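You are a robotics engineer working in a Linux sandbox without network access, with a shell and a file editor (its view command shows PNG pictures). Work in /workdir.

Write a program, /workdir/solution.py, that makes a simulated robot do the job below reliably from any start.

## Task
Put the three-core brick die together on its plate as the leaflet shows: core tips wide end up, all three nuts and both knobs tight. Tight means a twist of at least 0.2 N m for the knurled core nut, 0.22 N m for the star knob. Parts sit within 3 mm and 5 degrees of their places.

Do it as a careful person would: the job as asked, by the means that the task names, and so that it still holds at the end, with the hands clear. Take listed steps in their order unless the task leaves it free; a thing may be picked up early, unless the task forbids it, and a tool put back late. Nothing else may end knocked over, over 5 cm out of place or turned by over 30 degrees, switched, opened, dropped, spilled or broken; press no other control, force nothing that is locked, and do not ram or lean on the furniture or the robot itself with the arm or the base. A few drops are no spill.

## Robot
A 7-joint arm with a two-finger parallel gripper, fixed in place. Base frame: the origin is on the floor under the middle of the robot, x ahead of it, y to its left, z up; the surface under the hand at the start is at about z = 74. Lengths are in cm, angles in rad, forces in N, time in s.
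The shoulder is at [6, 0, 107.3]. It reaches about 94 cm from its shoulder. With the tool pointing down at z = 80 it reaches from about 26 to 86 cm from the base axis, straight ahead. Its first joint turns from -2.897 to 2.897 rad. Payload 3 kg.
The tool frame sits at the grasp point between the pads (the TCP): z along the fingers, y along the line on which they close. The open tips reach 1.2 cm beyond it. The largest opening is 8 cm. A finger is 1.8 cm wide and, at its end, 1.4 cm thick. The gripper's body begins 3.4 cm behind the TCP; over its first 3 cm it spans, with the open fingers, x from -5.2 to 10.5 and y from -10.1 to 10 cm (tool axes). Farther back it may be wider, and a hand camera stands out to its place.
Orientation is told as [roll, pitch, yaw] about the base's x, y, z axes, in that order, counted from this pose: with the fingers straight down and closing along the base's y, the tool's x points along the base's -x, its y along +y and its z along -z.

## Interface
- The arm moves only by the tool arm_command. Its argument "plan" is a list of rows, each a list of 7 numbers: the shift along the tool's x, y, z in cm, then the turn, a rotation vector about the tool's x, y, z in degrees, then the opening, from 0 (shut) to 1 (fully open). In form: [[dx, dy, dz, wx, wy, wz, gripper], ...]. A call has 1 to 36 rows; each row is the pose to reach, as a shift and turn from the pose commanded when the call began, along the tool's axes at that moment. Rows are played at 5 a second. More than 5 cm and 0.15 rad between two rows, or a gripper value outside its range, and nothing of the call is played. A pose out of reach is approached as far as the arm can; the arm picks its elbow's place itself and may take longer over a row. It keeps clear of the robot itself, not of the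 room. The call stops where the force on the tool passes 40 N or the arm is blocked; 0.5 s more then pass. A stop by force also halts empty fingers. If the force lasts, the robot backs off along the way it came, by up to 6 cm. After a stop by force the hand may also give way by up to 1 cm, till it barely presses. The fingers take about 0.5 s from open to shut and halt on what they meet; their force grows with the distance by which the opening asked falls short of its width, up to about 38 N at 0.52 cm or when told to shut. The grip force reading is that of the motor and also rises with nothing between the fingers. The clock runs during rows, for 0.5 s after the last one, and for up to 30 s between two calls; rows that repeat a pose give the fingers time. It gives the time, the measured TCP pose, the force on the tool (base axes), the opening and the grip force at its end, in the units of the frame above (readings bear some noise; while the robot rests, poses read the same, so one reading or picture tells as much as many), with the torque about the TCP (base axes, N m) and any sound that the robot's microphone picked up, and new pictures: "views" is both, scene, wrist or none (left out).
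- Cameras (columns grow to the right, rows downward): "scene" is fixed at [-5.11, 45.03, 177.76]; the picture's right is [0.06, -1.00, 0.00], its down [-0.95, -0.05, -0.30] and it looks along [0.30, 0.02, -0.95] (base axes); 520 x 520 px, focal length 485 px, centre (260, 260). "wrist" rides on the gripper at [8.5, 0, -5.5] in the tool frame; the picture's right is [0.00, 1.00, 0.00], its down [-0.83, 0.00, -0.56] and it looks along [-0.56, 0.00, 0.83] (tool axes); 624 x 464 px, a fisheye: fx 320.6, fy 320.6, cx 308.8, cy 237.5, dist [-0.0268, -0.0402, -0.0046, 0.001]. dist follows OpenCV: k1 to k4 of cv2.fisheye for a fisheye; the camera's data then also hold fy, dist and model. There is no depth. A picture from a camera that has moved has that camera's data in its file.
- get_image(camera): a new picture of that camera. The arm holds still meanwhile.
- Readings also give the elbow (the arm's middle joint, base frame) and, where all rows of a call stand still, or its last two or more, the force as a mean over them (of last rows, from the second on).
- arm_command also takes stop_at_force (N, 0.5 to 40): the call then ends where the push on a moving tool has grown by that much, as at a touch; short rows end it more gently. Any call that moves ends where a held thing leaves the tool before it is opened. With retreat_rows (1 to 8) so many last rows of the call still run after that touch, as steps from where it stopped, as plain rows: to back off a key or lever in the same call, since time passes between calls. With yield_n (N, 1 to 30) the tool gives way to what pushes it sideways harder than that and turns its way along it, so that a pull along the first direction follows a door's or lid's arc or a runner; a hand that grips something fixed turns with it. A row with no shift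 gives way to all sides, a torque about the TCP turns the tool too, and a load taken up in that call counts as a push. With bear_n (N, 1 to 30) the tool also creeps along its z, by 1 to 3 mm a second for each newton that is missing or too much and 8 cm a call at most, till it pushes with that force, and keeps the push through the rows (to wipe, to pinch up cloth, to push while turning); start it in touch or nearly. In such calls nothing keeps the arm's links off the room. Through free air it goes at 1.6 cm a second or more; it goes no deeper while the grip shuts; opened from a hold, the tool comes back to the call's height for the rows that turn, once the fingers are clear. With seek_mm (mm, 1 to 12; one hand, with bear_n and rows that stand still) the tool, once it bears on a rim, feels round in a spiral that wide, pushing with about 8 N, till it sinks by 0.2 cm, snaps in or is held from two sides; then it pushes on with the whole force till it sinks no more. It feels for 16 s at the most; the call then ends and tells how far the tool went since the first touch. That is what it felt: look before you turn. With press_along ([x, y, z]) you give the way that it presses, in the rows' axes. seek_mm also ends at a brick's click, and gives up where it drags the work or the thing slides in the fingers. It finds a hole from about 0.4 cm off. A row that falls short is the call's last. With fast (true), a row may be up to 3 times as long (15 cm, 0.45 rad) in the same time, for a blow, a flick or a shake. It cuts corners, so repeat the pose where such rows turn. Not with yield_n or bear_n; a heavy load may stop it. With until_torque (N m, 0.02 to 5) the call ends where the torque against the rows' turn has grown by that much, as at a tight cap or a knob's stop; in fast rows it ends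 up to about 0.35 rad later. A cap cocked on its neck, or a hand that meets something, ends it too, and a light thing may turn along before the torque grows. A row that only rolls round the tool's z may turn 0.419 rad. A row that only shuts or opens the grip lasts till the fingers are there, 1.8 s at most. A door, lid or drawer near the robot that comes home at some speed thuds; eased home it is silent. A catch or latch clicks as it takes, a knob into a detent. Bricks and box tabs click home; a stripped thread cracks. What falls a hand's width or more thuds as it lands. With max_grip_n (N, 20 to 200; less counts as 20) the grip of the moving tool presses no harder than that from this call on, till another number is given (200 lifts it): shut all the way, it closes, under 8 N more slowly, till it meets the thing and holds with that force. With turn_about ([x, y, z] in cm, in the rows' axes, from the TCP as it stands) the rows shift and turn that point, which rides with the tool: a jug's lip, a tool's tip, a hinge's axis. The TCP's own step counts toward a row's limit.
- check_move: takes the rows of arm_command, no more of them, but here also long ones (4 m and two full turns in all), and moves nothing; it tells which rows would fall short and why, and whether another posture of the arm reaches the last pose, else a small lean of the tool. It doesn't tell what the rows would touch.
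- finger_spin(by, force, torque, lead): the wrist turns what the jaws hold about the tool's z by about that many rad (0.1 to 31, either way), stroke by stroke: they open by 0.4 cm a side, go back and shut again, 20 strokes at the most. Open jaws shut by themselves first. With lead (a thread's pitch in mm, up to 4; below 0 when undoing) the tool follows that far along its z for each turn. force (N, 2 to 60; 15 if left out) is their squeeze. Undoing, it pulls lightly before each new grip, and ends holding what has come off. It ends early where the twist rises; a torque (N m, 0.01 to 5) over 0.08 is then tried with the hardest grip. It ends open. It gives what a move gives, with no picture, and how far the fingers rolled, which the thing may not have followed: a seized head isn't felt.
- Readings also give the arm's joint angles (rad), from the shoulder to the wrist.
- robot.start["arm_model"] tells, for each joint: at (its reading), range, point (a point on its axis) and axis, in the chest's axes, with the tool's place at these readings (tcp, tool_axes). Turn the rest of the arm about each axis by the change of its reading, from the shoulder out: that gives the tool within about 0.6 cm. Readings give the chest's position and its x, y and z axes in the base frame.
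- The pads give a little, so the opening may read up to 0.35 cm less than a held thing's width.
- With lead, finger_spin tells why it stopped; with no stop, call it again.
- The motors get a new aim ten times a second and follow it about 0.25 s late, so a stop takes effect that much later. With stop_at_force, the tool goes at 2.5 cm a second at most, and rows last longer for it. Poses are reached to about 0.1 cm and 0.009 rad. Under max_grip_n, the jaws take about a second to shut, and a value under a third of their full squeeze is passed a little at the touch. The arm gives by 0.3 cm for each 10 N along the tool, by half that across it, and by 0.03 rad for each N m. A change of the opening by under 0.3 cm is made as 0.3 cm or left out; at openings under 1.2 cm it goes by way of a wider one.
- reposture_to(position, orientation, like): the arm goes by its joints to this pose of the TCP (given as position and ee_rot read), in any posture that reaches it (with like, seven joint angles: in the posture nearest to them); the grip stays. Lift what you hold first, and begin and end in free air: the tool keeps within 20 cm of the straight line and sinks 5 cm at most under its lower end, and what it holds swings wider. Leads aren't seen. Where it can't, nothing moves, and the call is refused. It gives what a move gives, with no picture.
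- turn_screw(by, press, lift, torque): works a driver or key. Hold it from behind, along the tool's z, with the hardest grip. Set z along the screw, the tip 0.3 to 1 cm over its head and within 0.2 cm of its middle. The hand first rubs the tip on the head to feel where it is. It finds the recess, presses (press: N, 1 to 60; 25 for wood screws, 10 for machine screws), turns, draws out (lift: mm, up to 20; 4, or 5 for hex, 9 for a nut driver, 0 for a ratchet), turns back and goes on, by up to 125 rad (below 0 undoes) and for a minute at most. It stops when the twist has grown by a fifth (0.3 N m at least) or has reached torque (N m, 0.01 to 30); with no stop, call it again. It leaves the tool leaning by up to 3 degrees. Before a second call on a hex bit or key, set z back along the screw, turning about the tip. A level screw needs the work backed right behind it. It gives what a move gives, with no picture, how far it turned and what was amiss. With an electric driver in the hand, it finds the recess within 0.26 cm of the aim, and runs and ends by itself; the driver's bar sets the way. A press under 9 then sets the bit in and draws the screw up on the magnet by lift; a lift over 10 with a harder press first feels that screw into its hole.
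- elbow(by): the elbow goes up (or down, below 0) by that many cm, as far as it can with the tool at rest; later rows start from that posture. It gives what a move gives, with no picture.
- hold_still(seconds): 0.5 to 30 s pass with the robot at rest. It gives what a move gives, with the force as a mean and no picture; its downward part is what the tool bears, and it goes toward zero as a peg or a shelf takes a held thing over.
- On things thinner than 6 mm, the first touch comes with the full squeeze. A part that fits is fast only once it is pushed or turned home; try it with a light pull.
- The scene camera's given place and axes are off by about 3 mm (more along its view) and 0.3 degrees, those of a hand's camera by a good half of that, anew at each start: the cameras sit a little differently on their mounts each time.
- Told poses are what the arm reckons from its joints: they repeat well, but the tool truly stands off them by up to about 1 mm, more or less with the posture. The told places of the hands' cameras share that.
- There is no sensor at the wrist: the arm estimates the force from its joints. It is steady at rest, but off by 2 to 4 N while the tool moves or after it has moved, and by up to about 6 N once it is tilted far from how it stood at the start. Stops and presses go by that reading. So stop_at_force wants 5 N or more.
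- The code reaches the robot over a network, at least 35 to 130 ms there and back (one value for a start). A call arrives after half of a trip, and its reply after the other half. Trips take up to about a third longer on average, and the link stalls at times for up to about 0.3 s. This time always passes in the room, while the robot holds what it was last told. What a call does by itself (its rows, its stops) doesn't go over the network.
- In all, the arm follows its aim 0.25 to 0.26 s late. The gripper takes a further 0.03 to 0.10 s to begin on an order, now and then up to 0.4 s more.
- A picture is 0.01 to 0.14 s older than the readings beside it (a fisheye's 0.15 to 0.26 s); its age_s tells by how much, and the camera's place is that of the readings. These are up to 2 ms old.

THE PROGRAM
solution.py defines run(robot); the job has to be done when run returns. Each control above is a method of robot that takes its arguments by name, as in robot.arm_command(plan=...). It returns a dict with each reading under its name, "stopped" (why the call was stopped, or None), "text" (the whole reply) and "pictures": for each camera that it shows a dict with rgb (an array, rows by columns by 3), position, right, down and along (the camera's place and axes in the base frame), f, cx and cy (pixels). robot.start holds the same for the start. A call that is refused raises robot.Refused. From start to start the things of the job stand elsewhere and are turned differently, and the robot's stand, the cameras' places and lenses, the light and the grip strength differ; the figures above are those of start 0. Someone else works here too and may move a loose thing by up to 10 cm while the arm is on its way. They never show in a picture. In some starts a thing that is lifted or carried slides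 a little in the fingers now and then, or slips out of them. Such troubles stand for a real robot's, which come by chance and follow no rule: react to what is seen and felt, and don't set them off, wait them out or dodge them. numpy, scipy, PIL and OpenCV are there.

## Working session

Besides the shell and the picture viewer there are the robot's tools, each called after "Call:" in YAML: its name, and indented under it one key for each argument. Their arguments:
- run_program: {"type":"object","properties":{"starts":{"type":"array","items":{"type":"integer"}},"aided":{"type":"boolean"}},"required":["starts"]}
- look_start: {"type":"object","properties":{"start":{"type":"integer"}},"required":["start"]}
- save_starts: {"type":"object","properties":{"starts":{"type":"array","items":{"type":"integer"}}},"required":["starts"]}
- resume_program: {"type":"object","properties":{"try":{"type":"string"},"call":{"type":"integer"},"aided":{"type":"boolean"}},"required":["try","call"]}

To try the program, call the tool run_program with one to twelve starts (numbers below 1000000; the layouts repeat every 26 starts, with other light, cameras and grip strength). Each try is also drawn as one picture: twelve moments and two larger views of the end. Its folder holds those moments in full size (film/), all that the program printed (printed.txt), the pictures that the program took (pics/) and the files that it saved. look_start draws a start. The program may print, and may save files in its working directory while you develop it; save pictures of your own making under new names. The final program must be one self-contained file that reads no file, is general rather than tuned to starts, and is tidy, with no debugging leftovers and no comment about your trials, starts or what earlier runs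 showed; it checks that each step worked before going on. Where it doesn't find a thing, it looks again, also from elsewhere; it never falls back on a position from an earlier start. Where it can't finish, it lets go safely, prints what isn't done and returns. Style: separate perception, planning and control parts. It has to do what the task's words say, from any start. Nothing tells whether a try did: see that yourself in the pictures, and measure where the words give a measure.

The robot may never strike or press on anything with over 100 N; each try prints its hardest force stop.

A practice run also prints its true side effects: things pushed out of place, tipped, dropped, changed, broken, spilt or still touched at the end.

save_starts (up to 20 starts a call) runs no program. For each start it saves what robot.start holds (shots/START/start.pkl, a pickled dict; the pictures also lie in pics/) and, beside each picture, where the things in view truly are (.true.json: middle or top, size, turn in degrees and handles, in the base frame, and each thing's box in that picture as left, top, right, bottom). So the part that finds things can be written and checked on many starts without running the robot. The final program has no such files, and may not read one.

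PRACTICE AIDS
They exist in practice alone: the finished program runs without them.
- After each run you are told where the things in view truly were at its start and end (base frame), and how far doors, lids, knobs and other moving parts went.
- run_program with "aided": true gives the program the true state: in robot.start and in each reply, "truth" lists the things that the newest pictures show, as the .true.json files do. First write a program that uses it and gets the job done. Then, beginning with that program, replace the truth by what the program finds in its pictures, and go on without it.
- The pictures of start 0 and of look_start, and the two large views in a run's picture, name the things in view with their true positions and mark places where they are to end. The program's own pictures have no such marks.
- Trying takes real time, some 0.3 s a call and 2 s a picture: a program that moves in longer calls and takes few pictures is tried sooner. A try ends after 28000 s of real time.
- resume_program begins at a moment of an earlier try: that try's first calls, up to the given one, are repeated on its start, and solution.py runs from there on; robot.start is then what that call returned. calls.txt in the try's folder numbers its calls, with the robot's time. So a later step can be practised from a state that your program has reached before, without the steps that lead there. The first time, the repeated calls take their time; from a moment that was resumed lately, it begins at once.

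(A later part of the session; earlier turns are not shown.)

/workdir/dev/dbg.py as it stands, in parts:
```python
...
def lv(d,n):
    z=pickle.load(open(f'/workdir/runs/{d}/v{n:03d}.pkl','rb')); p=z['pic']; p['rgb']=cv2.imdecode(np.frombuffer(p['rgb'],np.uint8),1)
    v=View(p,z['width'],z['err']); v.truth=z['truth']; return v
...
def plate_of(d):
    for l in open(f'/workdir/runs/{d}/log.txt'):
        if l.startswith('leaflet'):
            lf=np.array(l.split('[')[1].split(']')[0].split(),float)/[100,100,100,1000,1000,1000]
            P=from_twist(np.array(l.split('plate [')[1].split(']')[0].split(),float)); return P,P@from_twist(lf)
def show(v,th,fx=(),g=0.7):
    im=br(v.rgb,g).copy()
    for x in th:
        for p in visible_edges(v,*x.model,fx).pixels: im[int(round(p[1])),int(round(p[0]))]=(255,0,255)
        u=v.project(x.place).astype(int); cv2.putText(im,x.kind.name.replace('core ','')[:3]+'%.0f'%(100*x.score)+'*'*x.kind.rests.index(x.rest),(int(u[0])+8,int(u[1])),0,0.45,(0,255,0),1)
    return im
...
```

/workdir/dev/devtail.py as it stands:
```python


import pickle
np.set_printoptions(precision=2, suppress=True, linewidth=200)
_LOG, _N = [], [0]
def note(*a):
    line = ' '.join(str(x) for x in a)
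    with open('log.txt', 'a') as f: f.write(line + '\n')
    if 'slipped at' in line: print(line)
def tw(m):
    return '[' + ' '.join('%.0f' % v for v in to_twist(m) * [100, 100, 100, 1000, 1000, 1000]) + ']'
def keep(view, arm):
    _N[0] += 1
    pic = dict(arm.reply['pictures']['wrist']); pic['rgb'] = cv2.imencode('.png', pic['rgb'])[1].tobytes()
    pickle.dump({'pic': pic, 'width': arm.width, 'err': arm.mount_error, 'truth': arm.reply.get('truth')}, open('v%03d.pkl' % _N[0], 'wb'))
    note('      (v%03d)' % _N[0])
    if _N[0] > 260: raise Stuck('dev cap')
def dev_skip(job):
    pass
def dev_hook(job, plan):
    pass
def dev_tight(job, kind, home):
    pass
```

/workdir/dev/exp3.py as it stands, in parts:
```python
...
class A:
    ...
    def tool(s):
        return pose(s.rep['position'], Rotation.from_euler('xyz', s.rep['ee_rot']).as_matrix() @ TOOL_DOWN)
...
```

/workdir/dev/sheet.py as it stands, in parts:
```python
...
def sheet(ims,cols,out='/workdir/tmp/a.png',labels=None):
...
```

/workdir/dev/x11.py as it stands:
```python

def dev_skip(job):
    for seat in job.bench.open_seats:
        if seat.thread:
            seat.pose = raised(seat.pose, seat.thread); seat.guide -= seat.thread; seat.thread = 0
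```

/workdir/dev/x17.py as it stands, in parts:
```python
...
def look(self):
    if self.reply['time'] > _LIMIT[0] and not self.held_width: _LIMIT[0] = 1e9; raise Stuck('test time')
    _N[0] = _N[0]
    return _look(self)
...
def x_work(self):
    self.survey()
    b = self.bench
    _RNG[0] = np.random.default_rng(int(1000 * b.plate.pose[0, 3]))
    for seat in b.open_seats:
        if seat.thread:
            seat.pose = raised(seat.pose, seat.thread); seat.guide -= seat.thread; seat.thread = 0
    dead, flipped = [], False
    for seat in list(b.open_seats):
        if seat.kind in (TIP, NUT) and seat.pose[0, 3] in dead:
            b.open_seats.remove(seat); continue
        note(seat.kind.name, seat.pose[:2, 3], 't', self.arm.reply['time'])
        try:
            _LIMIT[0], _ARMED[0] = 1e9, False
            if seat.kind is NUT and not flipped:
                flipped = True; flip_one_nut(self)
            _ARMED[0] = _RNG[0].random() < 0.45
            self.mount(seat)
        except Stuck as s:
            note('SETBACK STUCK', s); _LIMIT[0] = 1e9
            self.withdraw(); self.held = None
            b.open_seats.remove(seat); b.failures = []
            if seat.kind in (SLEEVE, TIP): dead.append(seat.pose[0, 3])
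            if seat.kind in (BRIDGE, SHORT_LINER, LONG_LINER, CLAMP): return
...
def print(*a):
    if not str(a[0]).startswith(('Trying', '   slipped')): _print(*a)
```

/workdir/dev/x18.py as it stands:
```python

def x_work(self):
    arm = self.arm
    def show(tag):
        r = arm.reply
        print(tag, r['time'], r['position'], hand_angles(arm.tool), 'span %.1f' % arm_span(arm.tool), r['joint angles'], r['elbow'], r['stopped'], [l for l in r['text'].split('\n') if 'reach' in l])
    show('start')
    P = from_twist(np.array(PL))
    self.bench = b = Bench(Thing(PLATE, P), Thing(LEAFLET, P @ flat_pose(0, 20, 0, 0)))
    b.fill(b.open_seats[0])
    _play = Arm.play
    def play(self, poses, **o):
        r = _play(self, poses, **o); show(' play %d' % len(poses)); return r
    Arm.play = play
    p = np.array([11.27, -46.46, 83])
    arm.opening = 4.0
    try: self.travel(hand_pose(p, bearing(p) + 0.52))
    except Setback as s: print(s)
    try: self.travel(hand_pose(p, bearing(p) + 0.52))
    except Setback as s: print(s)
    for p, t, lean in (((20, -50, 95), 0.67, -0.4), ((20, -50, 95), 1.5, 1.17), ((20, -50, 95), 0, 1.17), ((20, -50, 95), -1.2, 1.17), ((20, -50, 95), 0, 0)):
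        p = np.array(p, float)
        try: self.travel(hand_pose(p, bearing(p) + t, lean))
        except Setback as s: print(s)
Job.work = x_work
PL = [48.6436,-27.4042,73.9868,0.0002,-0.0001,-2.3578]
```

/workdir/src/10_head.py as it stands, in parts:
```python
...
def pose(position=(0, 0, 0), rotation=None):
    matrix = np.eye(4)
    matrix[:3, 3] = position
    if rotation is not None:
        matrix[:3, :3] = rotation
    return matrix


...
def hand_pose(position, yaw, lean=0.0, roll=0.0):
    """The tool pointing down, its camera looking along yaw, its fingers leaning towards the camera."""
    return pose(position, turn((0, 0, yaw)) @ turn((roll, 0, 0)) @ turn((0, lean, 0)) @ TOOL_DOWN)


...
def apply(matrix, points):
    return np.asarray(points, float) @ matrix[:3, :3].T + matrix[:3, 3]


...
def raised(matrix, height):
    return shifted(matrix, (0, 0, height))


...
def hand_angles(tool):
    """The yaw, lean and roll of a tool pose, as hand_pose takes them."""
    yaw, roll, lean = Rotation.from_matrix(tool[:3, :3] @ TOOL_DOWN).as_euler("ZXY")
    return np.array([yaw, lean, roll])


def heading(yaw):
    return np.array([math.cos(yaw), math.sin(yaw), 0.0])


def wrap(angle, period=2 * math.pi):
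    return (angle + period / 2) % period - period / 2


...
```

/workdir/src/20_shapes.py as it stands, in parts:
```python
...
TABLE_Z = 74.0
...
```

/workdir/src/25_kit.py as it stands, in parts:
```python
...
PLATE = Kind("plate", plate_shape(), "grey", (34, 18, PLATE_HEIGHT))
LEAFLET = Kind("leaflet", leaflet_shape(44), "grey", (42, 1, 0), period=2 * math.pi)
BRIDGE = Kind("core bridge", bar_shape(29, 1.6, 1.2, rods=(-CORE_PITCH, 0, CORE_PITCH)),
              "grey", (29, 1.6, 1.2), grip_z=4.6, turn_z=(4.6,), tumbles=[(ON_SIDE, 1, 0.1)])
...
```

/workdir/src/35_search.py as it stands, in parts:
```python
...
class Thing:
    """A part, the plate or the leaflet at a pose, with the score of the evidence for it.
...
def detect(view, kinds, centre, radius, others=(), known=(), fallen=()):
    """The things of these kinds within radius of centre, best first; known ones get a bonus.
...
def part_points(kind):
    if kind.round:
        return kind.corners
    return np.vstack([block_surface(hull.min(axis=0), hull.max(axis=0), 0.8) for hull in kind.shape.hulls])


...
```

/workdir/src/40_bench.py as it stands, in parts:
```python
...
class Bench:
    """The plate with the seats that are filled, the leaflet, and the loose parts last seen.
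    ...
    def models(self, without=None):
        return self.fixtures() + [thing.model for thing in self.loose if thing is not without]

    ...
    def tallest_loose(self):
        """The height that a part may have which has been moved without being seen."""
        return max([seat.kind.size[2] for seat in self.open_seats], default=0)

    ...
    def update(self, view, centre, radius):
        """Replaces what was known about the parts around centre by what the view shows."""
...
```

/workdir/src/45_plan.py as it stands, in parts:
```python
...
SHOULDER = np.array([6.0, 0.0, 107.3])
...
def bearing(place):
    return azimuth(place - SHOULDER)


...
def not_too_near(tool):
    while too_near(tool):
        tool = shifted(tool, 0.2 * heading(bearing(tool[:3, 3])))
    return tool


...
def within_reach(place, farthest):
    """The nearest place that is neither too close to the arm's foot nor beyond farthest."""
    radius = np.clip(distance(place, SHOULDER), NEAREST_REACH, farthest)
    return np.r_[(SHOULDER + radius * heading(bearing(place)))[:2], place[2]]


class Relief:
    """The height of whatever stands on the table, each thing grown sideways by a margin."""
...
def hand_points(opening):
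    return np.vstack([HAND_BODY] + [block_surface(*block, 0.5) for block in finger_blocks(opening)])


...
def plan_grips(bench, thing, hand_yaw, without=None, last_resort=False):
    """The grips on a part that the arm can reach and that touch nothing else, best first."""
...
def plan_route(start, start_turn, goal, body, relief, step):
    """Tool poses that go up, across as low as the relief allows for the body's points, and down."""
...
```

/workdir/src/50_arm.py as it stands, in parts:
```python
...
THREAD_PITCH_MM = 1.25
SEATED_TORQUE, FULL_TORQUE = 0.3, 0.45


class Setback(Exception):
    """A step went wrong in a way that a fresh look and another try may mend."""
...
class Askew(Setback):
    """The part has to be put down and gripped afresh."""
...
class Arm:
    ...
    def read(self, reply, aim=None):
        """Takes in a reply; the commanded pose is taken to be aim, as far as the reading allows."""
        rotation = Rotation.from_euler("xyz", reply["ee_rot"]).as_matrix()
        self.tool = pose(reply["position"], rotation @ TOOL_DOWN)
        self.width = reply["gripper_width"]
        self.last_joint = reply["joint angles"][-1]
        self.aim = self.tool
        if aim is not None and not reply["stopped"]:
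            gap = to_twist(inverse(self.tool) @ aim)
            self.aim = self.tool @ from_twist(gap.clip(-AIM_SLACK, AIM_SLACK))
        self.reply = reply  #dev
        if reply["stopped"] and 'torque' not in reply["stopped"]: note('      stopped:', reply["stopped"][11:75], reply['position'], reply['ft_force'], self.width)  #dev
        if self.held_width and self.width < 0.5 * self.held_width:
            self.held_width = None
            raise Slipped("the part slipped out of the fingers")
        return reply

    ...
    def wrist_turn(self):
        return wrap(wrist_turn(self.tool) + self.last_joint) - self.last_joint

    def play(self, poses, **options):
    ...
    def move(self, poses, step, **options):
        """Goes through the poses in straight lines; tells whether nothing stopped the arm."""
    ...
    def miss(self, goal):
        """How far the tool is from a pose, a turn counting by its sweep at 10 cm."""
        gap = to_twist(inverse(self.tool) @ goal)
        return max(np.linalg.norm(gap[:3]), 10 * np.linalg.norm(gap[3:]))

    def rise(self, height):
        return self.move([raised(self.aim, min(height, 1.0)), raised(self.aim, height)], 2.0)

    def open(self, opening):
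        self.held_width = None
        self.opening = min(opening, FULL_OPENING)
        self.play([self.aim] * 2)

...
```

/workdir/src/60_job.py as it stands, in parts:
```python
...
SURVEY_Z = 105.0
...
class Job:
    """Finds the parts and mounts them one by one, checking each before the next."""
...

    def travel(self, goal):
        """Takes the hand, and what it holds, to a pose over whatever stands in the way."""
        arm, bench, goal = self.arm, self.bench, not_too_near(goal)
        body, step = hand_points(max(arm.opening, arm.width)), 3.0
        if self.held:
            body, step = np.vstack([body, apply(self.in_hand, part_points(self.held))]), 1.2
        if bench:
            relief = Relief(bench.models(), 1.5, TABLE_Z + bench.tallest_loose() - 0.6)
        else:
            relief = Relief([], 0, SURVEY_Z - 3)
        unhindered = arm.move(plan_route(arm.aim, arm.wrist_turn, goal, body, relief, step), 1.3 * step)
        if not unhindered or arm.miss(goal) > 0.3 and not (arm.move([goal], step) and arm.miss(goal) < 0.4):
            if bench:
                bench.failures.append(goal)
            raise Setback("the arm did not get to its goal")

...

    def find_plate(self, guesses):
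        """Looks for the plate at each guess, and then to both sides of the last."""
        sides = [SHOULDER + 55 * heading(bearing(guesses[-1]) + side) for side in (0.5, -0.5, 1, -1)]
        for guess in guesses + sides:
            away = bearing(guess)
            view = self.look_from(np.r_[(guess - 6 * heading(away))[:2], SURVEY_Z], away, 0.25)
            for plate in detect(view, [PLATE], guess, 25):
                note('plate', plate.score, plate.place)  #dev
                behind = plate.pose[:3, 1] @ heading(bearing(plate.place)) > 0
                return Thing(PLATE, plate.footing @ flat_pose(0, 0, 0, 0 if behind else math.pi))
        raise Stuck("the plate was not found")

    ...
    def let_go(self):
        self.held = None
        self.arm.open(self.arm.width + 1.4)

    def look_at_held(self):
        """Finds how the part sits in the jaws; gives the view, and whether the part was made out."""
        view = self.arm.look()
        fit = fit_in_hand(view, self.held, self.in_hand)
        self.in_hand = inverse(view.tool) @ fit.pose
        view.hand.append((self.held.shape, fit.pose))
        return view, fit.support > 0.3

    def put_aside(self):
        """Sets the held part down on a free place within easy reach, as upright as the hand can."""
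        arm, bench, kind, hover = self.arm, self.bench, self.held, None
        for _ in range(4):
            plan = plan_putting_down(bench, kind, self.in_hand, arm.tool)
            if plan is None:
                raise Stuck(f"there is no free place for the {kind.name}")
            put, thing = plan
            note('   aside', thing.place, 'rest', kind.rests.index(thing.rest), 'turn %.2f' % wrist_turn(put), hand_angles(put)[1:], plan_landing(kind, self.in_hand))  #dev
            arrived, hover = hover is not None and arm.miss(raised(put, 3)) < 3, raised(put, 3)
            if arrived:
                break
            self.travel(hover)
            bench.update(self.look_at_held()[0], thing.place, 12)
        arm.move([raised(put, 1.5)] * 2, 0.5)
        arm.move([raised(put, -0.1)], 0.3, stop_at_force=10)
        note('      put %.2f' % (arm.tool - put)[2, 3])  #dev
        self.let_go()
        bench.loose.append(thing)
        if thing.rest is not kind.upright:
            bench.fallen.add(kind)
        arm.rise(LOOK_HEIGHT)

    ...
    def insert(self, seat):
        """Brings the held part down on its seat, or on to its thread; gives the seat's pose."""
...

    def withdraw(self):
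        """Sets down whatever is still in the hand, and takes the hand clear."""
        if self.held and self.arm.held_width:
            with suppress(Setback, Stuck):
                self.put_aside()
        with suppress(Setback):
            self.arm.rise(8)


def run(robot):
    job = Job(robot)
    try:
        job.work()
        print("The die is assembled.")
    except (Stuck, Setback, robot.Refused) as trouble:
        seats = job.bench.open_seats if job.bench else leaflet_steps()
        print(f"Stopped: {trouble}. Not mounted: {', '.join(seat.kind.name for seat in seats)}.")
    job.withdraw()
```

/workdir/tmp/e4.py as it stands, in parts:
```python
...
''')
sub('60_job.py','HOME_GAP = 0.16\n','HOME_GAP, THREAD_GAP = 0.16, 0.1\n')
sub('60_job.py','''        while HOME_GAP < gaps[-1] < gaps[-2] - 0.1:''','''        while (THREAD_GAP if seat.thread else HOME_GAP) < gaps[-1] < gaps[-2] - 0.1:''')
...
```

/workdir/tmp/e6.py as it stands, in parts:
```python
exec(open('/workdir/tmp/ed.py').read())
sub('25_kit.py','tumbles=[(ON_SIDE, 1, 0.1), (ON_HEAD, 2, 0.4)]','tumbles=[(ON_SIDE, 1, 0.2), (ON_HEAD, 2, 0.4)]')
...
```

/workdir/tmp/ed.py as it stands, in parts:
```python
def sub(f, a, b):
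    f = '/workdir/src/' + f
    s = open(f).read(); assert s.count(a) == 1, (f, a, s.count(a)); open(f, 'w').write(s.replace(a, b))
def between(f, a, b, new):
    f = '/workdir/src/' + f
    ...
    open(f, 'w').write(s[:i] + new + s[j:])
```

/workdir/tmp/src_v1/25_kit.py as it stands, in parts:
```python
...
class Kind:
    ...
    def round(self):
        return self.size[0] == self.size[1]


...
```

View /workdir/tmp/a.png

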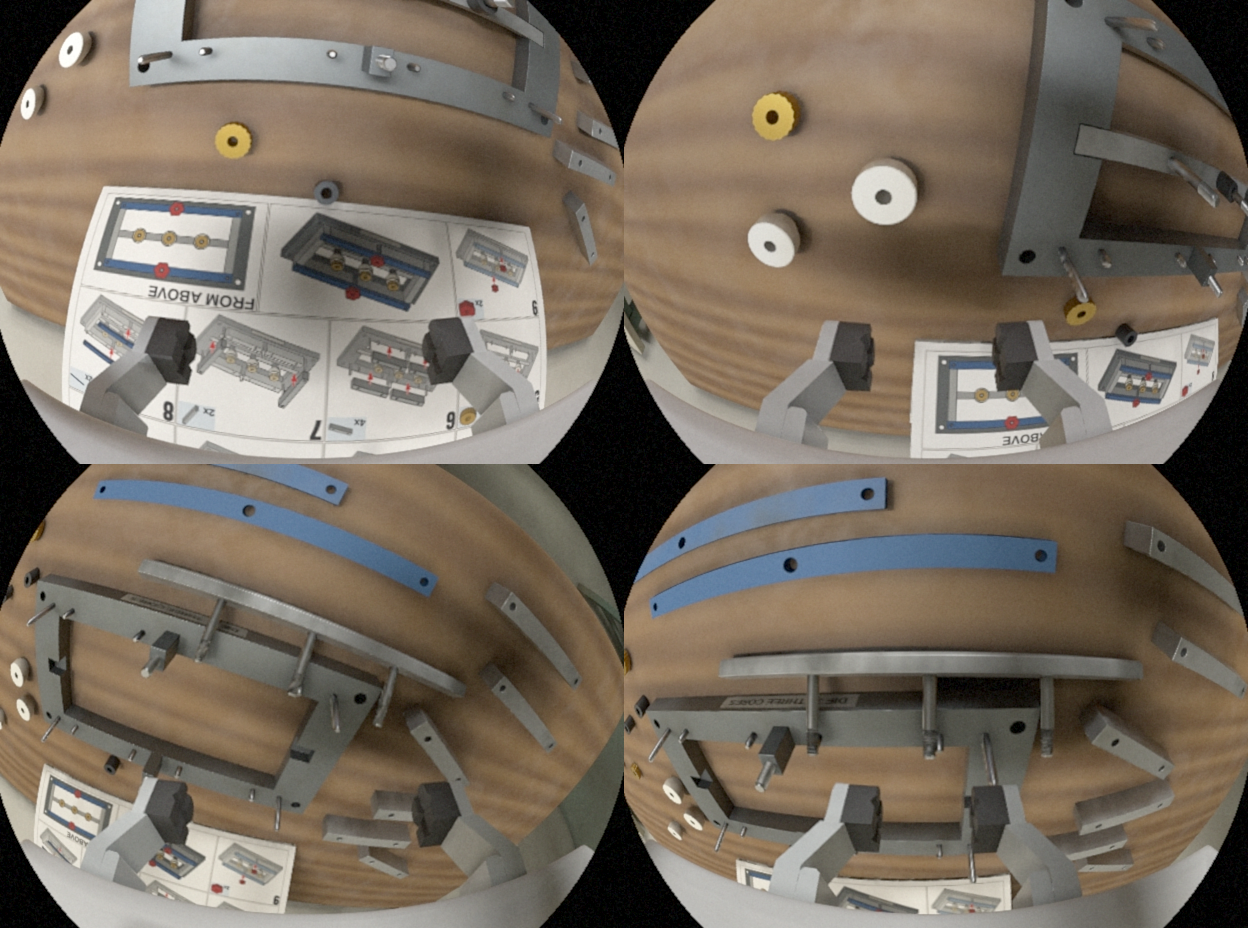

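```bash
cd /workdir; cat src/35_search.py
```

```text
# =============================================================================
# Perception: finding things
# =============================================================================

UNKNOWN = np.float32(0.3)
LEAST_SCORE, DOUBTFUL_SCORE, SURE_SCORE = 0.36, 0.48, 0.55


class Thing:
    """A part, the plate or the leaflet at a pose, with the score of the evidence for it.

    A lodged part is on the die, where its colour does not tell it from what is behind.
    """

    def __init__(self, kind, place, score=0.0):
        if kind.reversible and place[2, 2] < -0.5:
            place = place @ pose(2 * kind.middle, turn(ON_HEAD))
        self.kind, self.pose, self.score, self.lodged = kind, place, score, False

    @property
    def place(self):
        return apply(self.pose, self.kind.middle)

    @property
    def model(self):
        return self.kind.shape, self.pose

    @property
    def rest(self):
        return self.kind.rests[self.kind.angles_to_rests(self.pose[2, :3]).argmin()]

    @property
    def footing(self):
        """The level frame on the table under the thing's middle, from which its rest is counted."""
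        rest = self.rest
        axis = 2 if rest.lying else 0
        yaw = azimuth(self.pose[:3, axis]) - azimuth(rest.pose[:3, axis])
        return flat_pose(*self.place[:2], TABLE_Z, yaw)


def ramp(values, zero, one):
    return ((values - zero) / (one - zero)).clip(0, 1).astype(np.float32)


def colour_maps(view):
    """How well each pixel fits each colour of the kit, judged against the wooden table."""
    logs = np.log(view.image + 4)
    warm, red = logs[..., 0] - logs[..., 2], logs[..., 0] - logs[..., 1]
    wood = (warm > 0.2) & (warm < 1.0) & (red > 0.06) & (red < 0.45) & (logs[..., 0] > 3.5)
    if wood.any():
        warm, red = warm - np.median(warm[wood]), red - np.median(red[wood])
    light = logs.mean(axis=2)
    around = cv2.medianBlur(view.image.mean(axis=2).astype(np.uint8), 31)
    relative = light - np.log(around + 4.0)
    yellow = warm - 2.2 * red
    grey = ramp(warm, -0.15, -0.33) * ramp(warm, -1.0, -0.8) * ramp(red, 0.1, 0.0)
    glare = ramp(view.image.max(axis=2), 200, 230) * ramp(red, -0.05, -0.12)
    return {
        "wood": (np.abs(warm) < 0.17) & (np.abs(red) < 0.08) & wood,
        "grey": np.maximum(grey * ramp(yellow, 0.35, 0.2), glare),
        "black": np.maximum(grey * ramp(relative, 0.5, 0.2), ramp(relative, -0.2, -0.5)),
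        "blue": ramp(warm, -0.7, -0.95),
        "red": ramp(red, 0.15, 0.3) * ramp(yellow, 0.0, -0.15),
        "brass": np.maximum.reduce([ramp(yellow, 0.1, 0.25) * ramp(red, 0.2, 0.1),
                                    ramp(warm, 0.35, 0.55) * ramp(yellow, -0.2, 0.0), 0.8 * glare]),
    }


def table_outline(view):
    """Points round the largest stretch of bare table that the view shows near the camera."""
    wood = cv2.medianBlur(colour_maps(view)["wood"].astype(np.uint8), 7)
    contours, _ = cv2.findContours(cv2.erode(wood, np.ones((7, 7))), cv2.RETR_EXTERNAL, cv2.CHAIN_APPROX_NONE)
    if not contours:
        return []
    points = view.on_level(max(contours, key=cv2.contourArea)[::5, 0], TABLE_Z)
    return [point[:2] for point in points if distance(point, view.eye) < view.eye[2] - TABLE_Z]


def probes(rest):
    """Points on a thing's top, and groups of points just outside it."""
    length, width = rest.size[:2] / 2
    if rest.kind is PLATE:
        xs, ys = np.linspace(-1, 1, 9), np.linspace(-1, 1, 5)

        def frame(x, y):
            return [[(x * t, s * y) for t in xs] for s in (-1, 1)] + \
                   [[(s * x, y * t) for t in ys] for s in (-1, 1)]

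        inside = sum(frame(16.0, 8.1) + frame(13.6, 6.8), [])
        return np.array(inside), [np.array(group) for group in frame(18, 10) + frame(11.2, 4.4)]
    if rest.kind is LEAFLET:
        rows = [np.array([(x, y) for x in np.linspace(1 - length, length - 1, 11)])
                for y in (-0.8, 0.5, 1.5)]
        ends = [np.array([(s * (length + d), 0.5) for d in (0.8, 2)]) for s in (-1, 1)]
        return np.vstack(rows[1:]), rows[:1] + ends
    if rest.kind.round:
        circle = np.array([heading(k * math.pi / 6)[:2] for k in range(12)])
        inner, outer = min(length, width), math.hypot(length, width * rest.lying)
        inside = np.vstack([circle * (inner - 0.3), circle[::2] * (inner / 2 + 0.1)])
        return inside, np.split(circle * (outer + 0.45), 4)
    xs = np.linspace(0.4 - length, length - 0.4, 9)
    inside = np.array([(x, s * max(width - 0.4, 0.2)) for x in xs for s in (-1, 1)])
    sides = [np.array([(x, s * (width + 0.6)) for x in xs]) for s in (-1, 1)]
    ends = [np.array([(s * (length + d), 0) for d in (0.6, 1.0)]) for s in (-1, 1)]
    return inside, sides + ends


def colour_peaks(view, likeness, rest, centre, radius, limit):
    """The places and headings at which a thing's outline best matches the colours."""
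    kind = rest.kind
    step = 0.2 if kind.round else 0.35 if kind in PARTS else 0.6
    inside, outside = probes(rest)
    pad = int((math.hypot(*rest.size[:2]) / 2 + 2) / step)
    half = int(radius / step)
    axis = np.arange(-half - pad, half + pad + 1) * step
    xs, ys = np.meshgrid(centre[0] + axis, centre[1] + axis, indexing="ij")

    def plane(share):
        pixels = view.project(np.stack([xs, ys, np.full_like(xs, TABLE_Z + share * rest.size[2])], axis=-1))
        values = np.where(view.in_frame(pixels), view.sample(pixels, likeness), UNKNOWN)
        return cv2.GaussianBlur(values, (0, 0), 0.5)

    def at(values, point, spin):
        i, j = np.round(spin @ point / step).astype(int) + pad
        return values[i:i + 2 * half + 1, j:j + 2 * half + 1]

    top, bottom = map(plane, (0.6, 0.3) if kind.round and rest.lying else (1, 0))
    body, beside = 0.75 * top + 0.25 * bottom, np.minimum(top, bottom)
    best = np.full((2 * half + 1,) * 2, -1, np.float32)
    yaws = np.zeros_like(best)
    for yaw in [0] if kind.round else np.arange(0, kind.period, 1.6 * step / max(rest.size)):
        spin = turn((0, 0, yaw))[:2, :2]
        groups = [sum(at(beside, p, spin) for p in group) / len(group) for group in outside]
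        score = sum(at(body, p, spin) for p in inside) / len(inside)
        score -= 0.7 * sum(groups) / len(groups) + 0.3 * np.maximum.reduce(groups)
        yaws[score > best] = yaw
        best = np.maximum(best, score)
    window = np.ones((int(1.2 / step) | 1,) * 2, np.uint8)
    peaks = np.argwhere(((best >= cv2.dilate(best, window)) & (best > 0.3))[1:-1, 1:-1]) + 1
    things = []
    for i, j in sorted(map(tuple, peaks), key=lambda peak: -best[peak])[:20 * limit]:
        footing = flat_pose(xs[i + pad, j + pad], ys[i + pad, j + pad], TABLE_Z, yaws[i, j])
        thing = Thing(kind, footing @ rest.pose)
        if len(things) < limit and not any(overlap(thing, other) for other in things):
            things.append(thing)
    return things


def overlap(first, second):
    """Whether the middle of either thing lies within the other, unless it is on top of it."""
    if distance(first.place, second.place) > max(first.kind.size + second.kind.size) \
            or abs(first.place[2] - second.place[2]) > (first.rest.size[2] + second.rest.size[2]) / 2 - 0.4:
        return False
    return any((np.abs(apply(inverse(a.footing), b.place)) < a.rest.size / 2 + 0.3)[:2].all()
               for a, b in ((first, second), (second, first)))


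def best_fit(view, thing, moves, freedom, others, reaches):
    """The best of the fits that begin at the thing moved by each twist, in a level frame at its middle."""
    frame = pose(thing.place, thing.footing[:3, :3])
    fits = [fit_pose([view], thing.kind.shape, frame @ from_twist(move) @ inverse(frame) @ thing.pose,
                     np.array(freedom), others, reaches, frame @ from_twist(move)) for move in moves]
    return max(fits, key=lambda fit: fit.support)


def refine(view, thing, others, slack):
    """Fits a thing that lies on the table, trying the shifts and turns that its colours leave open."""
    kind, rest = thing.kind, thing.rest
    scale = view.focal[0] / np.linalg.norm(thing.place - view.eye)
    reach = float(np.clip(0.8 * slack * scale, 2, 10))
    reaches = (reach, max(2, 0.6 * reach), max(2, 0.35 * reach), 2)
    freedom = [slack, slack, *((0.3, 0.005, 0.005) if kind is PLATE else (0.03, 0, 0)), 0.2 * bool(rest.period)]
    if slack < 0.5:
        return best_fit(view, thing, [np.zeros(6)], freedom, others, reaches)
    yaws = np.arange(0, rest.period - 0.01, 0.35 if kind.round else math.pi) if rest.period else [0]
    sideways = [0] if kind.round and rest.period else [0, -slack, slack]
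    fit = best_fit(view, thing, [(0, y, 0, 0, 0, yaw) for y in sideways for yaw in yaws], freedom, others, reaches)
    if 0.3 < fit.support < 0.9:
        lengthways = [-1, 1] if kind.round or kind is PLATE else [-3.6, -2.4, -1.2, 1.2, 2.4, 3.6]
        moves = [(x * slack, 0, 0, 0, 0, 0) for x in lengthways]
        other = best_fit(view, Thing(kind, fit.pose), moves, freedom, others, reaches)
        fit = other if other.support > fit.support + 0.02 else fit
    return fit


def refine_propped(view, fit, kind, others):
    """Fits anew a part that may lie on or against other things, raised and tilted."""
    freedom, reaches = (0.6, 0.6, 0.6, 0.2, 0.2 if kind.round else 0.08, 0.2), (12, 8, 5, 3, 2, 2)
    thing = Thing(kind, fit.pose)
    sight = apply(inverse(thing.footing), view.eye)
    tilts = [(0, 0), (0.4, 0), (-0.4, 0)] + ([(0, 0.4), (0, -0.4)] if kind.round else [])
    moves = [(*(sight * lift / sight[2]), *tilt, 0) for lift in (0.3, 1.1, 2.2, 3.0) for tilt in tilts]
    if not kind.round:
        moves += [(*(sight * lift / sight[2]), 0, side * 2 * lift / kind.size[0], 0)
                  for lift in (0.6, 1.1, 1.6) for side in (-1, 1)]
    propped = best_fit(view, thing, moves, freedom, others, reaches)
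    moves = [(x, 0, 0, 0, 0, 0) for x in ((0,) if kind.round else (0, -1, 1, -2, 2))]
    propped = best_fit(view, Thing(kind, propped.pose), moves, freedom, others, reaches[1:])
    lowest = apply(propped.pose, kind.corners)[:, 2].min() - TABLE_Z
    return propped if -0.25 < lowest < 3.5 and propped.support > max(0.55, fit.support + 0.12) else fit


def outline_contrast(fit, shape, likeness, clear):
    """By how much better the colours match just inside a fitted outline than just outside it."""
    edges, back = fit.edges[0], inverse(fit.pose)
    view = edges.view
    scale = view.focal[0] / np.linalg.norm(apply(fit.pose, edges.local) - view.eye, axis=1)
    step = (0.25 * scale).clip(1.8)[:, None] * edges.normals
    pixels = np.vstack([edges.pixels + step, edges.pixels - step])
    inside = shape.hides(apply(back, view.eye), apply(back, view.eye + 300 * view.rays(pixels)), 0.0)
    values, weights = view.sample(pixels, likeness), view.sample(pixels, clear.astype(np.float32))
    within, without = (((values * weights)[side].sum() + 2 * UNKNOWN) / (weights[side].sum() + 2)
                       for side in (inside, ~inside))
    return float(within - without)


def detect(view, kinds, centre, radius, others=(), known=(), fallen=()):
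    """The things of these kinds within radius of centre, best first; known ones get a bonus.

    Things of the kinds in fallen may lie in any way, all others stand upright on the table.
    """
    colours, clear = colour_maps(view), view.clear_pixels(others, TABLE_Z)
    guesses = [(thing, 0.3, 0.1) for thing in known if distance(thing.place, centre) < radius]
    for kind in kinds:
        likeness = np.where(clear, colours[kind.colour], UNKNOWN)
        for rest in kind.rests if kind in fallen else [kind.upright]:
            peaks = colour_peaks(view, likeness, rest, centre, radius, 8)
            guesses += [(thing, 0.6, -0.03 * bool(rest.regrips)) for thing in peaks]

    def scored(kind, fit, bonus):
        if fit.count < 15:
            return Thing(kind, fit.pose)
        contrast = outline_contrast(fit, kind.shape, colours[kind.colour], clear)
        seen = share_seen(view, Thing(kind, fit.pose), others)
        return Thing(kind, fit.pose, fit.support * min(1.0, 1.25 * contrast) * min(1.0, 2 * seen) ** 2 + bonus)

    fits = [(thing.kind, refine(view, thing, others, slack), bonus) for thing, slack, bonus in guesses]
    found = [scored(*fit) for fit in fits]
    for thing, (kind, fit, bonus) in zip(list(found), fits):
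        rivals = [other for other in found if other.score > 0.72 and other.kind.colour == kind.colour]
        if kind in fallen and thing.score > 0.15 and not any(overlap(thing, rival) for rival in rivals):
            found.append(scored(kind, refine_propped(view, fit, kind, others), bonus - 0.05))
    kept = []
    for thing in sorted(found, key=lambda thing: -thing.score):
        if thing.score > LEAST_SCORE and not any(overlap(thing, other) for other in kept):
            kept.append(thing)
    return kept


def detect_leaflet(view, plate):
    """The leaflet's foot behind the plate, or None."""
    clear = view.clear_pixels([plate.model], TABLE_Z)
    likeness = np.where(clear, colour_maps(view)["grey"], UNKNOWN)
    peaks = colour_peaks(view, likeness, LEAFLET.upright, apply(plate.pose, (0, 22, 0)), 15, 5)
    facing = [peak for peak in peaks if peak.pose[:3, 1] @ plate.pose[:3, 1] > 0.8]
    return facing[0] if facing else None


def block_surface(low, high, step):
    axes = [np.linspace(a, b, 2 + int((b - a) / step)) for a, b in zip(low, high)]
    points = np.array(np.meshgrid(*axes)).reshape(3, -1).T
    return points[((points == low) | (points == high)).any(axis=1)]


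@lru_cache(maxsize=None)
def part_points(kind):
    if kind.round:
        return kind.corners
    return np.vstack([block_surface(hull.min(axis=0), hull.max(axis=0), 0.8) for hull in kind.shape.hulls])


def share_seen(view, thing, others):
    return view.sees(apply(thing.pose, part_points(thing.kind)), others).mean()


def fit_in_hand(view, kind, in_hand):
    """How a held part sits in the jaws: as believed, unless the picture shows that it has slid."""
    spins = [flat_pose(0, 0, 0, yaw) for yaw in ((0, -0.35, 0.35) if kind is KNOB else (0,))]
    swivel = 0.2 if kind is KNOB else 0.03 if kind is BRIDGE else 0.0 if kind.round else 0.003

    def best(slides, freedom, reaches):
        starts = [view.tool @ from_twist((x, 0, z, 0, pitch, 0)) @ in_hand @ spin
                  for x, z, pitch in slides for spin in spins]
        fits = [fit_pose([view], kind.shape, start, np.array([*freedom, swivel]), (), reaches, view.tool)
                for start in starts]
        return max(fits, key=lambda fit: fit.support)

    fit = best([(0, 0, 0)], (0.02, 0.03, 0.02, 0.005, 0.005), (4, 3, 2, 2))
    note('      in hand', kind.name, 'firm %.2f' % fit.support, tw(inverse(view.tool) @ fit.pose @ inverse(in_hand)))  #dev
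    for slides in (product([0], (0, 0.3, 0.6), (0, -0.08, 0.08)),
                   product((-1.2, -0.6, 0, 0.6, 1.2), (0, 0.4, 0.8), (0, -0.2, 0.2))):
        loose = best(slides, (0.15, 0.03, 0.3, 0.01, 0.05), (8, 5, 3, 2, 2))
        if loose.support > fit.support + 0.1: note('      SLID %.2f>%.2f' % (fit.support, loose.support), tw(inverse(view.tool) @ loose.pose @ inverse(in_hand)))  #dev
        fit = loose if loose.support > fit.support + 0.1 else fit
        if fit.support > (0.6 if kind.round else 0.8):
            break
    return fit


def fit_on_seat(view, kind, home, guide, others):
    """The best fit of a part at the pose home, or else caught higher up on the guides there."""
    freedom = np.array([0.08, 0.08, 0.3, 0.005, 0.005, 0.2 if kind is KNOB else 0.003])
    spins = (0, -0.35, 0.35) if kind is KNOB else (0,)

    def best(starts):
        fits = [fit_pose([view], kind.shape, home @ start @ flat_pose(0, 0, 0, spin), freedom, others)
                for start in starts for spin in spins]
        return max(fits, key=lambda fit: fit.support * (fit.count >= 15))

    fit = best([np.eye(4)])
    if fit.support > 0.7:
        return fit
    slants = (0,) if kind.round else (0, -1, 1)
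    caught = best([from_twist((0, 0, z, 0, 2 * slant * z / kind.size[0], 0))
                   for z in np.arange(0.4, guide, 0.4) for slant in slants])
    return caught if caught.support > fit.support + 0.15 else fit


def fit_on_die(view, kind, below, others):
    """A part that has dropped over the level pose below and has stayed on top of the die, or None."""
    freedom = np.array([0.6, 0.6, 0.5, 0.15, 0.15 if kind.round else 0.08, 0.15 * bool(kind.period)])
    levels = PLATE_HEIGHT + np.array([0, DOWEL_HEIGHT, 3, 4])
    shifts, yaws = np.arange(-2, 2.1, 1), (0,) if kind.round else (0, -0.2, 0.2)

    def fits(starts, reaches):
        found = [fit_pose([view], kind.shape, start, freedom, others, reaches) for start in starts]
        found = [fit for fit in found if share_seen(view, Thing(kind, fit.pose), others) > 0.6]
        return sorted(found, key=lambda fit: -fit.support)

    rough = fits([below @ flat_pose(*start) for start in product(shifts, shifts, levels, yaws)], (10, 5))
    best = fits([fit.pose for fit in rough[:8]], (6, 4, 3, 2, 2))
    note('      on die', [(round(fit.support, 2), fit.count, tw(inverse(below) @ fit.pose)) for fit in best[:3]])  #dev
    if best and best[0].support > 0.62 and best[0].pose[2, 3] > TABLE_Z + 1.5:
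        return Thing(kind, best[0].pose, 1.0)
    return None
```

```bash
cd /workdir; cp -r src tmp/src_bak_2015; cat tmp/ed.py; python - <<'P'
exec(open('/workdir/tmp/ed.py').read())
sub('50_arm.py','''SEATED_TORQUE, FULL_TORQUE = 0.3, 0.45
''','''SEATED_TORQUE, FULL_TORQUE = 0.3, 0.45
USUAL_POSTURE, USUAL_REACH = (-0.35, 0.0, 2.5, 0.0, 1.0, 0.0), 42.0
''')
sub('50_arm.py','''        self.last_joint = reply["joint angles"][-1]
''','''        self.joints = reply["joint angles"]
''')
sub('50_arm.py','''        return wrap(wrist_turn(self.tool) + self.last_joint) - self.last_joint
''','''        return wrap(wrist_turn(self.tool) + self.joints[6]) - self.joints[6]

    @property
    def wound(self):
        """Whether the shoulder or the wrist is flipping over, which runs a joint against its end."""
        return abs(self.joints[2]) > 1.3 or abs(self.joints[4]) > 1.8 or self.joints[5] < -0.5
''')
sub('50_arm.py','''    def open(self, opening):''','''    def unwind(self):
        """Goes back to the usual posture, high up and near the shoulder, where nothing is in the way."""
        note('   X unwind', self.joints, self.tool[:3, 3], hand_angles(self.tool))  #dev
        away = bearing(self.tool[:3, 3])
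        place, above = SHOULDER + USUAL_REACH * heading(away), raised(self.aim, max(1.0, 100 - self.aim[2, 3]))
        self.move([above, pose(place, above[:3, :3])], 2.0)
        with suppress(self.robot.Refused):
            self.read(self.robot.reposture_to(position=place.tolist(), orientation=[0, 0, away],
                                              like=[away, *USUAL_POSTURE]))
        note('      unwound', self.joints, self.tool[:3, 3])  #dev

    def open(self, opening):''')
between('60_job.py','    def travel(self, goal):','    def find_plate(','''    def try_to_travel(self, goal):
        """Takes the hand, and what it holds, to a pose over whatever stands in the way; tells if it got there."""
        arm, bench, goal = self.arm, self.bench, not_too_near(goal)
        if arm.wound:
            arm.unwind()
        body, step = hand_points(max(arm.opening, arm.width)), 3.0
        if self.held:
            body, step = np.vstack([body, apply(self.in_hand, part_points(self.held))]), 1.2
        if bench:
            relief = Relief(bench.models(), 1.5, TABLE_Z + bench.tallest_loose() - 0.6)
        else:
            relief = Relief([], 0, SURVEY_Z - 3)
        unhindered = arm.move(plan_route(arm.aim, arm.wrist_turn, goal, body, relief, step), 1.3 * step)
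        arrived = unhindered and (arm.miss(goal) < 0.3 or arm.move([goal], step) and arm.miss(goal) < 0.4)
        if not arrived: note('      short', goal[:3, 3], hand_angles(goal), '%.2f' % arm.miss(goal), arm.joints, [l for l in arm.reply['text'].split('\\n') if 'reach' in l])  #dev
        if bench and not arrived:
            bench.failures.append(goal)
        return arrived

    def travel(self, goal):
        if not self.try_to_travel(goal):
            raise Setback("the arm did not get to its goal")

    def look_from(self, place, yaw, lean=0.0):
        """A view from near a place; from wherever the arm has got to, if it falls short."""
        self.try_to_travel(hand_pose(within_reach(place, 72), yaw, lean))
        return self.arm.look()

''')
sub('60_job.py','''            self.travel(hover)
            bench.update(self.look_at_held()[0], thing.place, 12)''','''            if not self.try_to_travel(hover):
                raise Askew(f"the {kind.name} could not be taken to a free place")
            bench.update(self.look_at_held()[0], thing.place, 12)''')
between('60_job.py','    def withdraw(self):','def run(robot)','''    def withdraw(self):
        """Sets down whatever is still in the hand, on a free place or else right there, and takes the hand clear."""
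        arm = self.arm
        for _ in range(3):
            if self.held and arm.held_width:
                with suppress(Setback, Stuck):
                    self.put_aside()
        with suppress(Setback):
            if arm.held_width:
                arm.move([raised(arm.aim, TABLE_Z + 1.4 - arm.aim[2, 3])], 0.5, stop_at_force=8)
                self.let_go()
            arm.rise(8)


''')
sub('60_job.py','''        print(f"Stopped: {trouble}. Not mounted: {', '.join(seat.kind.name for seat in seats)}.")
    job.withdraw()''','''        print(f"Stopped: {trouble}. Not mounted: {', '.join(seat.kind.name for seat in seats)}.")
    finally:
        job.withdraw()''')
P
cat >> dev/devtail.py <<'P'
_travel = Job.try_to_travel
def _noted(self, goal):
    r = _travel(self, goal)
    q = self.arm.joints
    if abs(q[2]) > 0.7 or abs(q[4]) > 1.3 or q[5] < -0.1: note('      posture', q)
    return r
Job.try_to_travel = _noted
P
sed -i 's/seat.guide -= seat.thread;/seat.guide = max(0.5, seat.guide - seat.thread);/' dev/x17.py dev/x11.py; ./build.sh dev dev/x18.py
```

```text
def sub(f, a, b):
    f = '/workdir/src/' + f
    s = open(f).read(); assert s.count(a) == 1, (f, a, s.count(a)); open(f, 'w').write(s.replace(a, b))
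def between(f, a, b, new):
    f = '/workdir/src/' + f
    s = open(f).read(); assert s.count(a) == 1, (a, s.count(a)); i = s.index(a); j = s.index(b, i + 1) if b else len(s)
    open(f, 'w').write(s[:i] + new + s[j:])
```

Call:
resume_program:
  try: "030_start64"
  call: 54

```text
start 64: the program ran to its end; ended at 225 s after 10 calls; force stops 0; side effects: none; picture: runs/033_start64/film.png
truly, at the start (base frame, cm): core bridge middle [39.7, -16.2, 77.1], turned -134.0 degrees; core sleeve middle [21.6, -35.8, 74.9], turned 98.0 degrees; core tip middle [22.4, -42.2, 75.1], turned 112.0 degrees; core sleeve middle [11.2, -46.4, 74.9], turned -21.0 degrees; core tip middle [35.1, -48.8, 75.1], turned -142.0 degrees; core sleeve middle [35.6, -58.8, 74.9], turned -20.0 degrees; core tip middle [27.4, -66.4, 75.1], turned 28.0 degrees; short liner middle [65.2, 0.8, 75.5], turned -153.0 degrees; short liner middle [78.1, -15.9, 75.5], turned 131.0 degrees; short liner middle [49.4, 8.5, 75.5], turned -116.0 degrees; short liner middle [67.6, -13.8, 75.5], turned -31.0 degrees; long liner middle [54.3, 4.7, 75.5], turned -129.0 degrees; clamp bar middle [28.8, -16.2, 74.5], turned -133.0 degrees; long liner middle [57.6, 1.2, 75.5], turned -134.0 degrees; clamp bar middle [35.4, -15.0, 74.5], turned -135.0 degrees; knurled core nut middle [28.0, -52.6, 74.6], turned 160.0 degrees
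truly, at the end (base frame, cm): core bridge middle [48.7, -27.4, 78.0], turned -135.0 degrees; core sleeve middle [21.6, -35.8, 74.9], turned 98.0 degrees; core tip middle [22.4, -42.2, 75.1], turned 112.0 degrees; core sleeve middle [11.2, -46.4, 74.9], turned -21.0 degrees; core tip middle [35.1, -48.8, 75.1], turned -142.0 degrees; core sleeve middle [35.6, -58.8, 74.9], turned -20.0 degrees; core tip middle [27.4, -66.4, 75.1], turned 28.0 degrees; short liner middle [65.2, 0.8, 75.5], turned -153.0 degrees; short liner middle [78.1, -15.9, 75.5], turned 131.0 degrees; short liner middle [49.4, 8.5, 75.5], turned -116.0 degrees; short liner middle [67.6, -13.8, 75.5], turned -31.0 degrees; long liner middle [54.3, 4.7, 75.5], turned -129.0 degrees; clamp bar middle [28.8, -16.2, 74.5], turned -133.0 degrees; long liner middle [57.6, 1.2, 75.5], turned -134.0 degrees; clamp bar middle [35.4, -15.0, 74.5], turned -135.0 degrees; knurled core nut middle [28.0, -52.6, 74.6], turned 160.0 degrees
start 186.6 [48.69, -27.43, 86.46] [-0.79  0.    0.  ] span 42.0 [-2.473, -0.689, 1.93, 2.302, 0.951, 0.822, -0.422] [28.3, 7.79, 129.8] None []
 play 13 189.9 [41.37, -22.66, 107.28] [-0.79  0.    0.  ] span 39.1 [-1.737, -0.784, 1.005, 2.426, 0.674, 1.279, -0.33] [16.02, 17.8, 132.8] None []
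 play 26 198.6 [11.26, -46.45, 82.99] [-0.93  0.   -0.  ] span 38.1 [-0.984, 0.271, -0.429, 2.499, 0.276, 0.407, -0.721] [11.81, -15.0, 135.7] None []
 play 5 200.3 [11.26, -46.44, 82.99] [-0.93  0.   -0.  ] span 38.1 [-0.984, 0.271, -0.429, 2.499, 0.276, 0.407, -0.721] [11.81, -15.0, 135.7] None []
 play 12 203.3 [20.0, -50.04, 94.96] [-0.63 -0.4  -0.  ] span 37.7 [-1.025, 0.019, -0.274, 2.478, 0.679, 0.403, -1.267] [8.49, -8.51, 138.72] None []
 play 24 208.8 [20.03, -49.97, 94.97] [0.2  1.17 0.  ] span 48.5 [-0.716, 0.393, -0.269, 2.063, -0.941, 1.436, -0.677] [19.3, -14.41, 133.4] None []
 play 21 213.7 [19.99, -50.01, 94.99] [-1.29  1.17 -0.  ] span 67.6 [-1.033, 0.92, -0.408, 1.159, 0.166, 2.285, -0.183] [18.4, -27.2, 120.4] None []
 play 18 218.0 [19.95, -49.99, 95.01] [-2.5   1.18  0.  ] span 54.5 [-1.112, 0.6, -0.585, 1.805, 1.007, 1.904, 0.471] [12.41, -23.1, 129.51] None []
 play 23 223.3 [19.98, -49.99, 94.99] [-1.3 -0.  -0. ] span 43.8 [-0.628, 0.106, -0.67, 2.307, 0.091, 0.75, -0.065] [10.89, -9.91, 138.01] None []
The die is assembled.
 play 5 224.9 [20.02, -49.94, 103.0] [-1.3  0.  -0. ] span 46.1 [-0.616, -0.051, -0.675, 2.225, -0.042, 0.956, 0.03] [6.99, -7.0, 139.21] None []
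```

```bash
cd /workdir; cat > tmp/e1.py <<'P'
import sys; sys.path.insert(0,'/workdir/dev')
exec(open('/workdir/dev/dbg.py').read())
d='030_start60'
P,L=plate_of(d); fx=[(PLATE.shape,P),(LEAFLET.shape,L)]
ims=[]
for n in (12,13,14,15):
    v=lv(d,n); t0=time.time()
    th=detect(v,[BRIDGE],np.array([42,15,74.]),20,fx,(),{BRIDGE})
    print(n,'%.0fs'%(time.time()-t0),[(round(float(x.score),2),x.place,x.pose[2,:3]) for x in th],[t for t in v.truth if 'bridge' in t['name']][0])
    ims.append(show(v,th,fx))
    b=Bench(Thing(PLATE,P),Thing(LEAFLET,L)); b.loose=th
    for x in th: print([(round(g.cost,1),g.regrips) for g in plan_grips(b,x,0)[:3]])
sheet(ims,2)
P
timeout 500 python tmp/e1.py; sed -n '/^class View/,/^def /p' src/30_vision.py | head -90
```

```text
12 4s [] {'name': 'core bridge', 'centre': [44.3, 15.1, 76.4], 'size': [29.0, 1.6, 6.2], 'yaw': -91.0, 'tilt': 53, 'foot_top_z': [73.9, 78.9]}
13 3s [] {'name': 'core bridge', 'centre': [44.3, 15.1, 76.4], 'size': [29.0, 1.6, 6.2], 'yaw': -91.0, 'tilt': 53, 'foot_top_z': [73.9, 78.9]}
14 6s [(0.6, array([42.342, 15.128, 75.015]), array([ 0.017, -0.061,  0.998])), (0.36, array([26.346, 18.611, 76.455]), array([-0.114,  0.939,  0.325]))] {'name': 'core bridge', 'centre': [44.3, 15.1, 76.4], 'size': [29.0, 1.6, 6.2], 'yaw': -91.0, 'tilt': 53, 'foot_top_z': [73.9, 78.9]}
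[(np.float64(11.1), np.int64(1)), (np.float64(11.6), np.int64(1)), (np.float64(11.7), np.int64(1))]
[]
15 4s [(0.59, array([42.147, 15.086, 74.933]), array([-0.   ,  0.902,  0.433]))] {'name': 'core bridge', 'centre': [44.3, 15.1, 76.4], 'size': [29.0, 1.6, 6.2], 'yaw': -91.0, 'tilt': 53, 'foot_top_z': [73.9, 78.9]}
[]
class View:
    """A picture with its camera; for the wrist camera also the tool that carries it."""

    def __init__(self, picture, opening=None, mount_error=None):
        self.rgb = picture["rgb"]
        self.focal = np.array([picture["f"], picture.get("fy", picture["f"])])
        self.centre = np.array([picture["cx"], picture["cy"]])
        self.dist = picture.get("dist")
        axes = np.array([picture["right"], picture["down"], picture["along"]], float).T
        self.told = pose(picture["position"], Rotation.from_matrix(axes).as_matrix())
        self.tool = None if opening is None else self.told @ inverse(CAMERA_MOUNT)
        self.hand = [] if opening is None else [(hand_shape(opening), self.tool)]
        self.image = cv2.GaussianBlur(self.rgb.astype(np.float32), (0, 0), 0.6)
        self.correct(np.zeros(6) if mount_error is None else mount_error)

    def correct(self, mount_error):
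        self.pose = self.told @ from_twist(mount_error)
        self.eye = self.pose[:3, 3]

    def _stretch(self, angle):
        square = angle * angle
        k = self.dist
        return 1 + square * (k[0] + square * (k[1] + square * (k[2] + square * k[3])))

    def project(self, points):
        local = (np.asarray(points, float) - self.eye) @ self.pose[:3, :3]
        if self.dist is None:
            scale = 1 / np.maximum(local[..., 2], 1e-3)
        else:
            radius = np.hypot(local[..., 0], local[..., 1]) + 1e-9
            angle = np.arctan2(radius, local[..., 2]).clip(max=1.3)
            scale = angle * self._stretch(angle) / radius
        return local[..., :2] * scale[..., None] * self.focal + self.centre

    def rays(self, pixels):
        plane = (np.asarray(pixels, float) - self.centre) / self.focal
        radius = np.linalg.norm(plane, axis=-1, keepdims=True) + 1e-9
        if self.dist is None:
            angle = np.arctan(radius)
        else:
            angle = radius
            for _ in range(12):
                angle = (radius / self._stretch(angle)).clip(max=1.3)
        local = np.concatenate([plane / radius * np.sin(angle), np.cos(angle)], axis=-1)
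        return local @ self.pose[:3, :3].T

    def in_frame(self, pixels, border=4):
        size = np.array(self.rgb.shape[1::-1])
        inside = ((pixels > border) & (pixels < size - 1 - border)).all(axis=-1)
        if self.dist is not None:
            radius = np.linalg.norm(pixels - self.centre, axis=-1)
            inside &= radius < FISHEYE_LIMIT * self._stretch(FISHEYE_LIMIT) * self.focal[0] - border
        return inside

    def sees(self, points, others=(), margin=0.1):
        """Which points are in the picture and behind neither the hand nor the other things."""
        seen = self.in_frame(self.project(points))
        for shape, place in [*self.hand, *others]:
            back = inverse(place)
            seen[seen] = ~shape.hides(apply(back, self.eye), apply(back, points[seen]), margin)
        return seen

    def on_level(self, pixels, z):
        """Where the rays of these pixels come down to the height z."""
        rays = self.rays(pixels)
        return self.eye + rays * (z - self.eye[2]) / rays[..., 2:].clip(max=-0.05)

    def clear_pixels(self, others, floor):
        """A mask of the pixels that show the floor level, not the hand or one of the others."""
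        rows, columns = self.rgb.shape[:2]
        pixels = np.stack(np.meshgrid(np.arange(1.5, columns, 4), np.arange(1.5, rows, 4)), axis=-1)
        seen = self.sees(self.on_level(pixels.reshape(-1, 2), floor), others, margin=0.0)
        return cv2.resize(seen.reshape(pixels.shape[:2]).astype(np.float32), (columns, rows)) > 0.5

    def sample(self, pixels, image=None):
        pixels = np.asarray(pixels, np.float32)
        rows = pixels.reshape(-1, pixels.shape[-2], 2)
        image = self.image if image is None else image
        values = cv2.remap(image, rows, None, cv2.INTER_LINEAR, borderMode=cv2.BORDER_REPLICATE)
        return values.reshape(pixels.shape[:-1] + image.shape[2:])


@dataclass
class Edges:
    """Model edge points in one view, with the picture's edges that were found beside them."""
    view: View
    local: np.ndarray
    pixels: np.ndarray
    normals: np.ndarray
    offsets: np.ndarray = None
```

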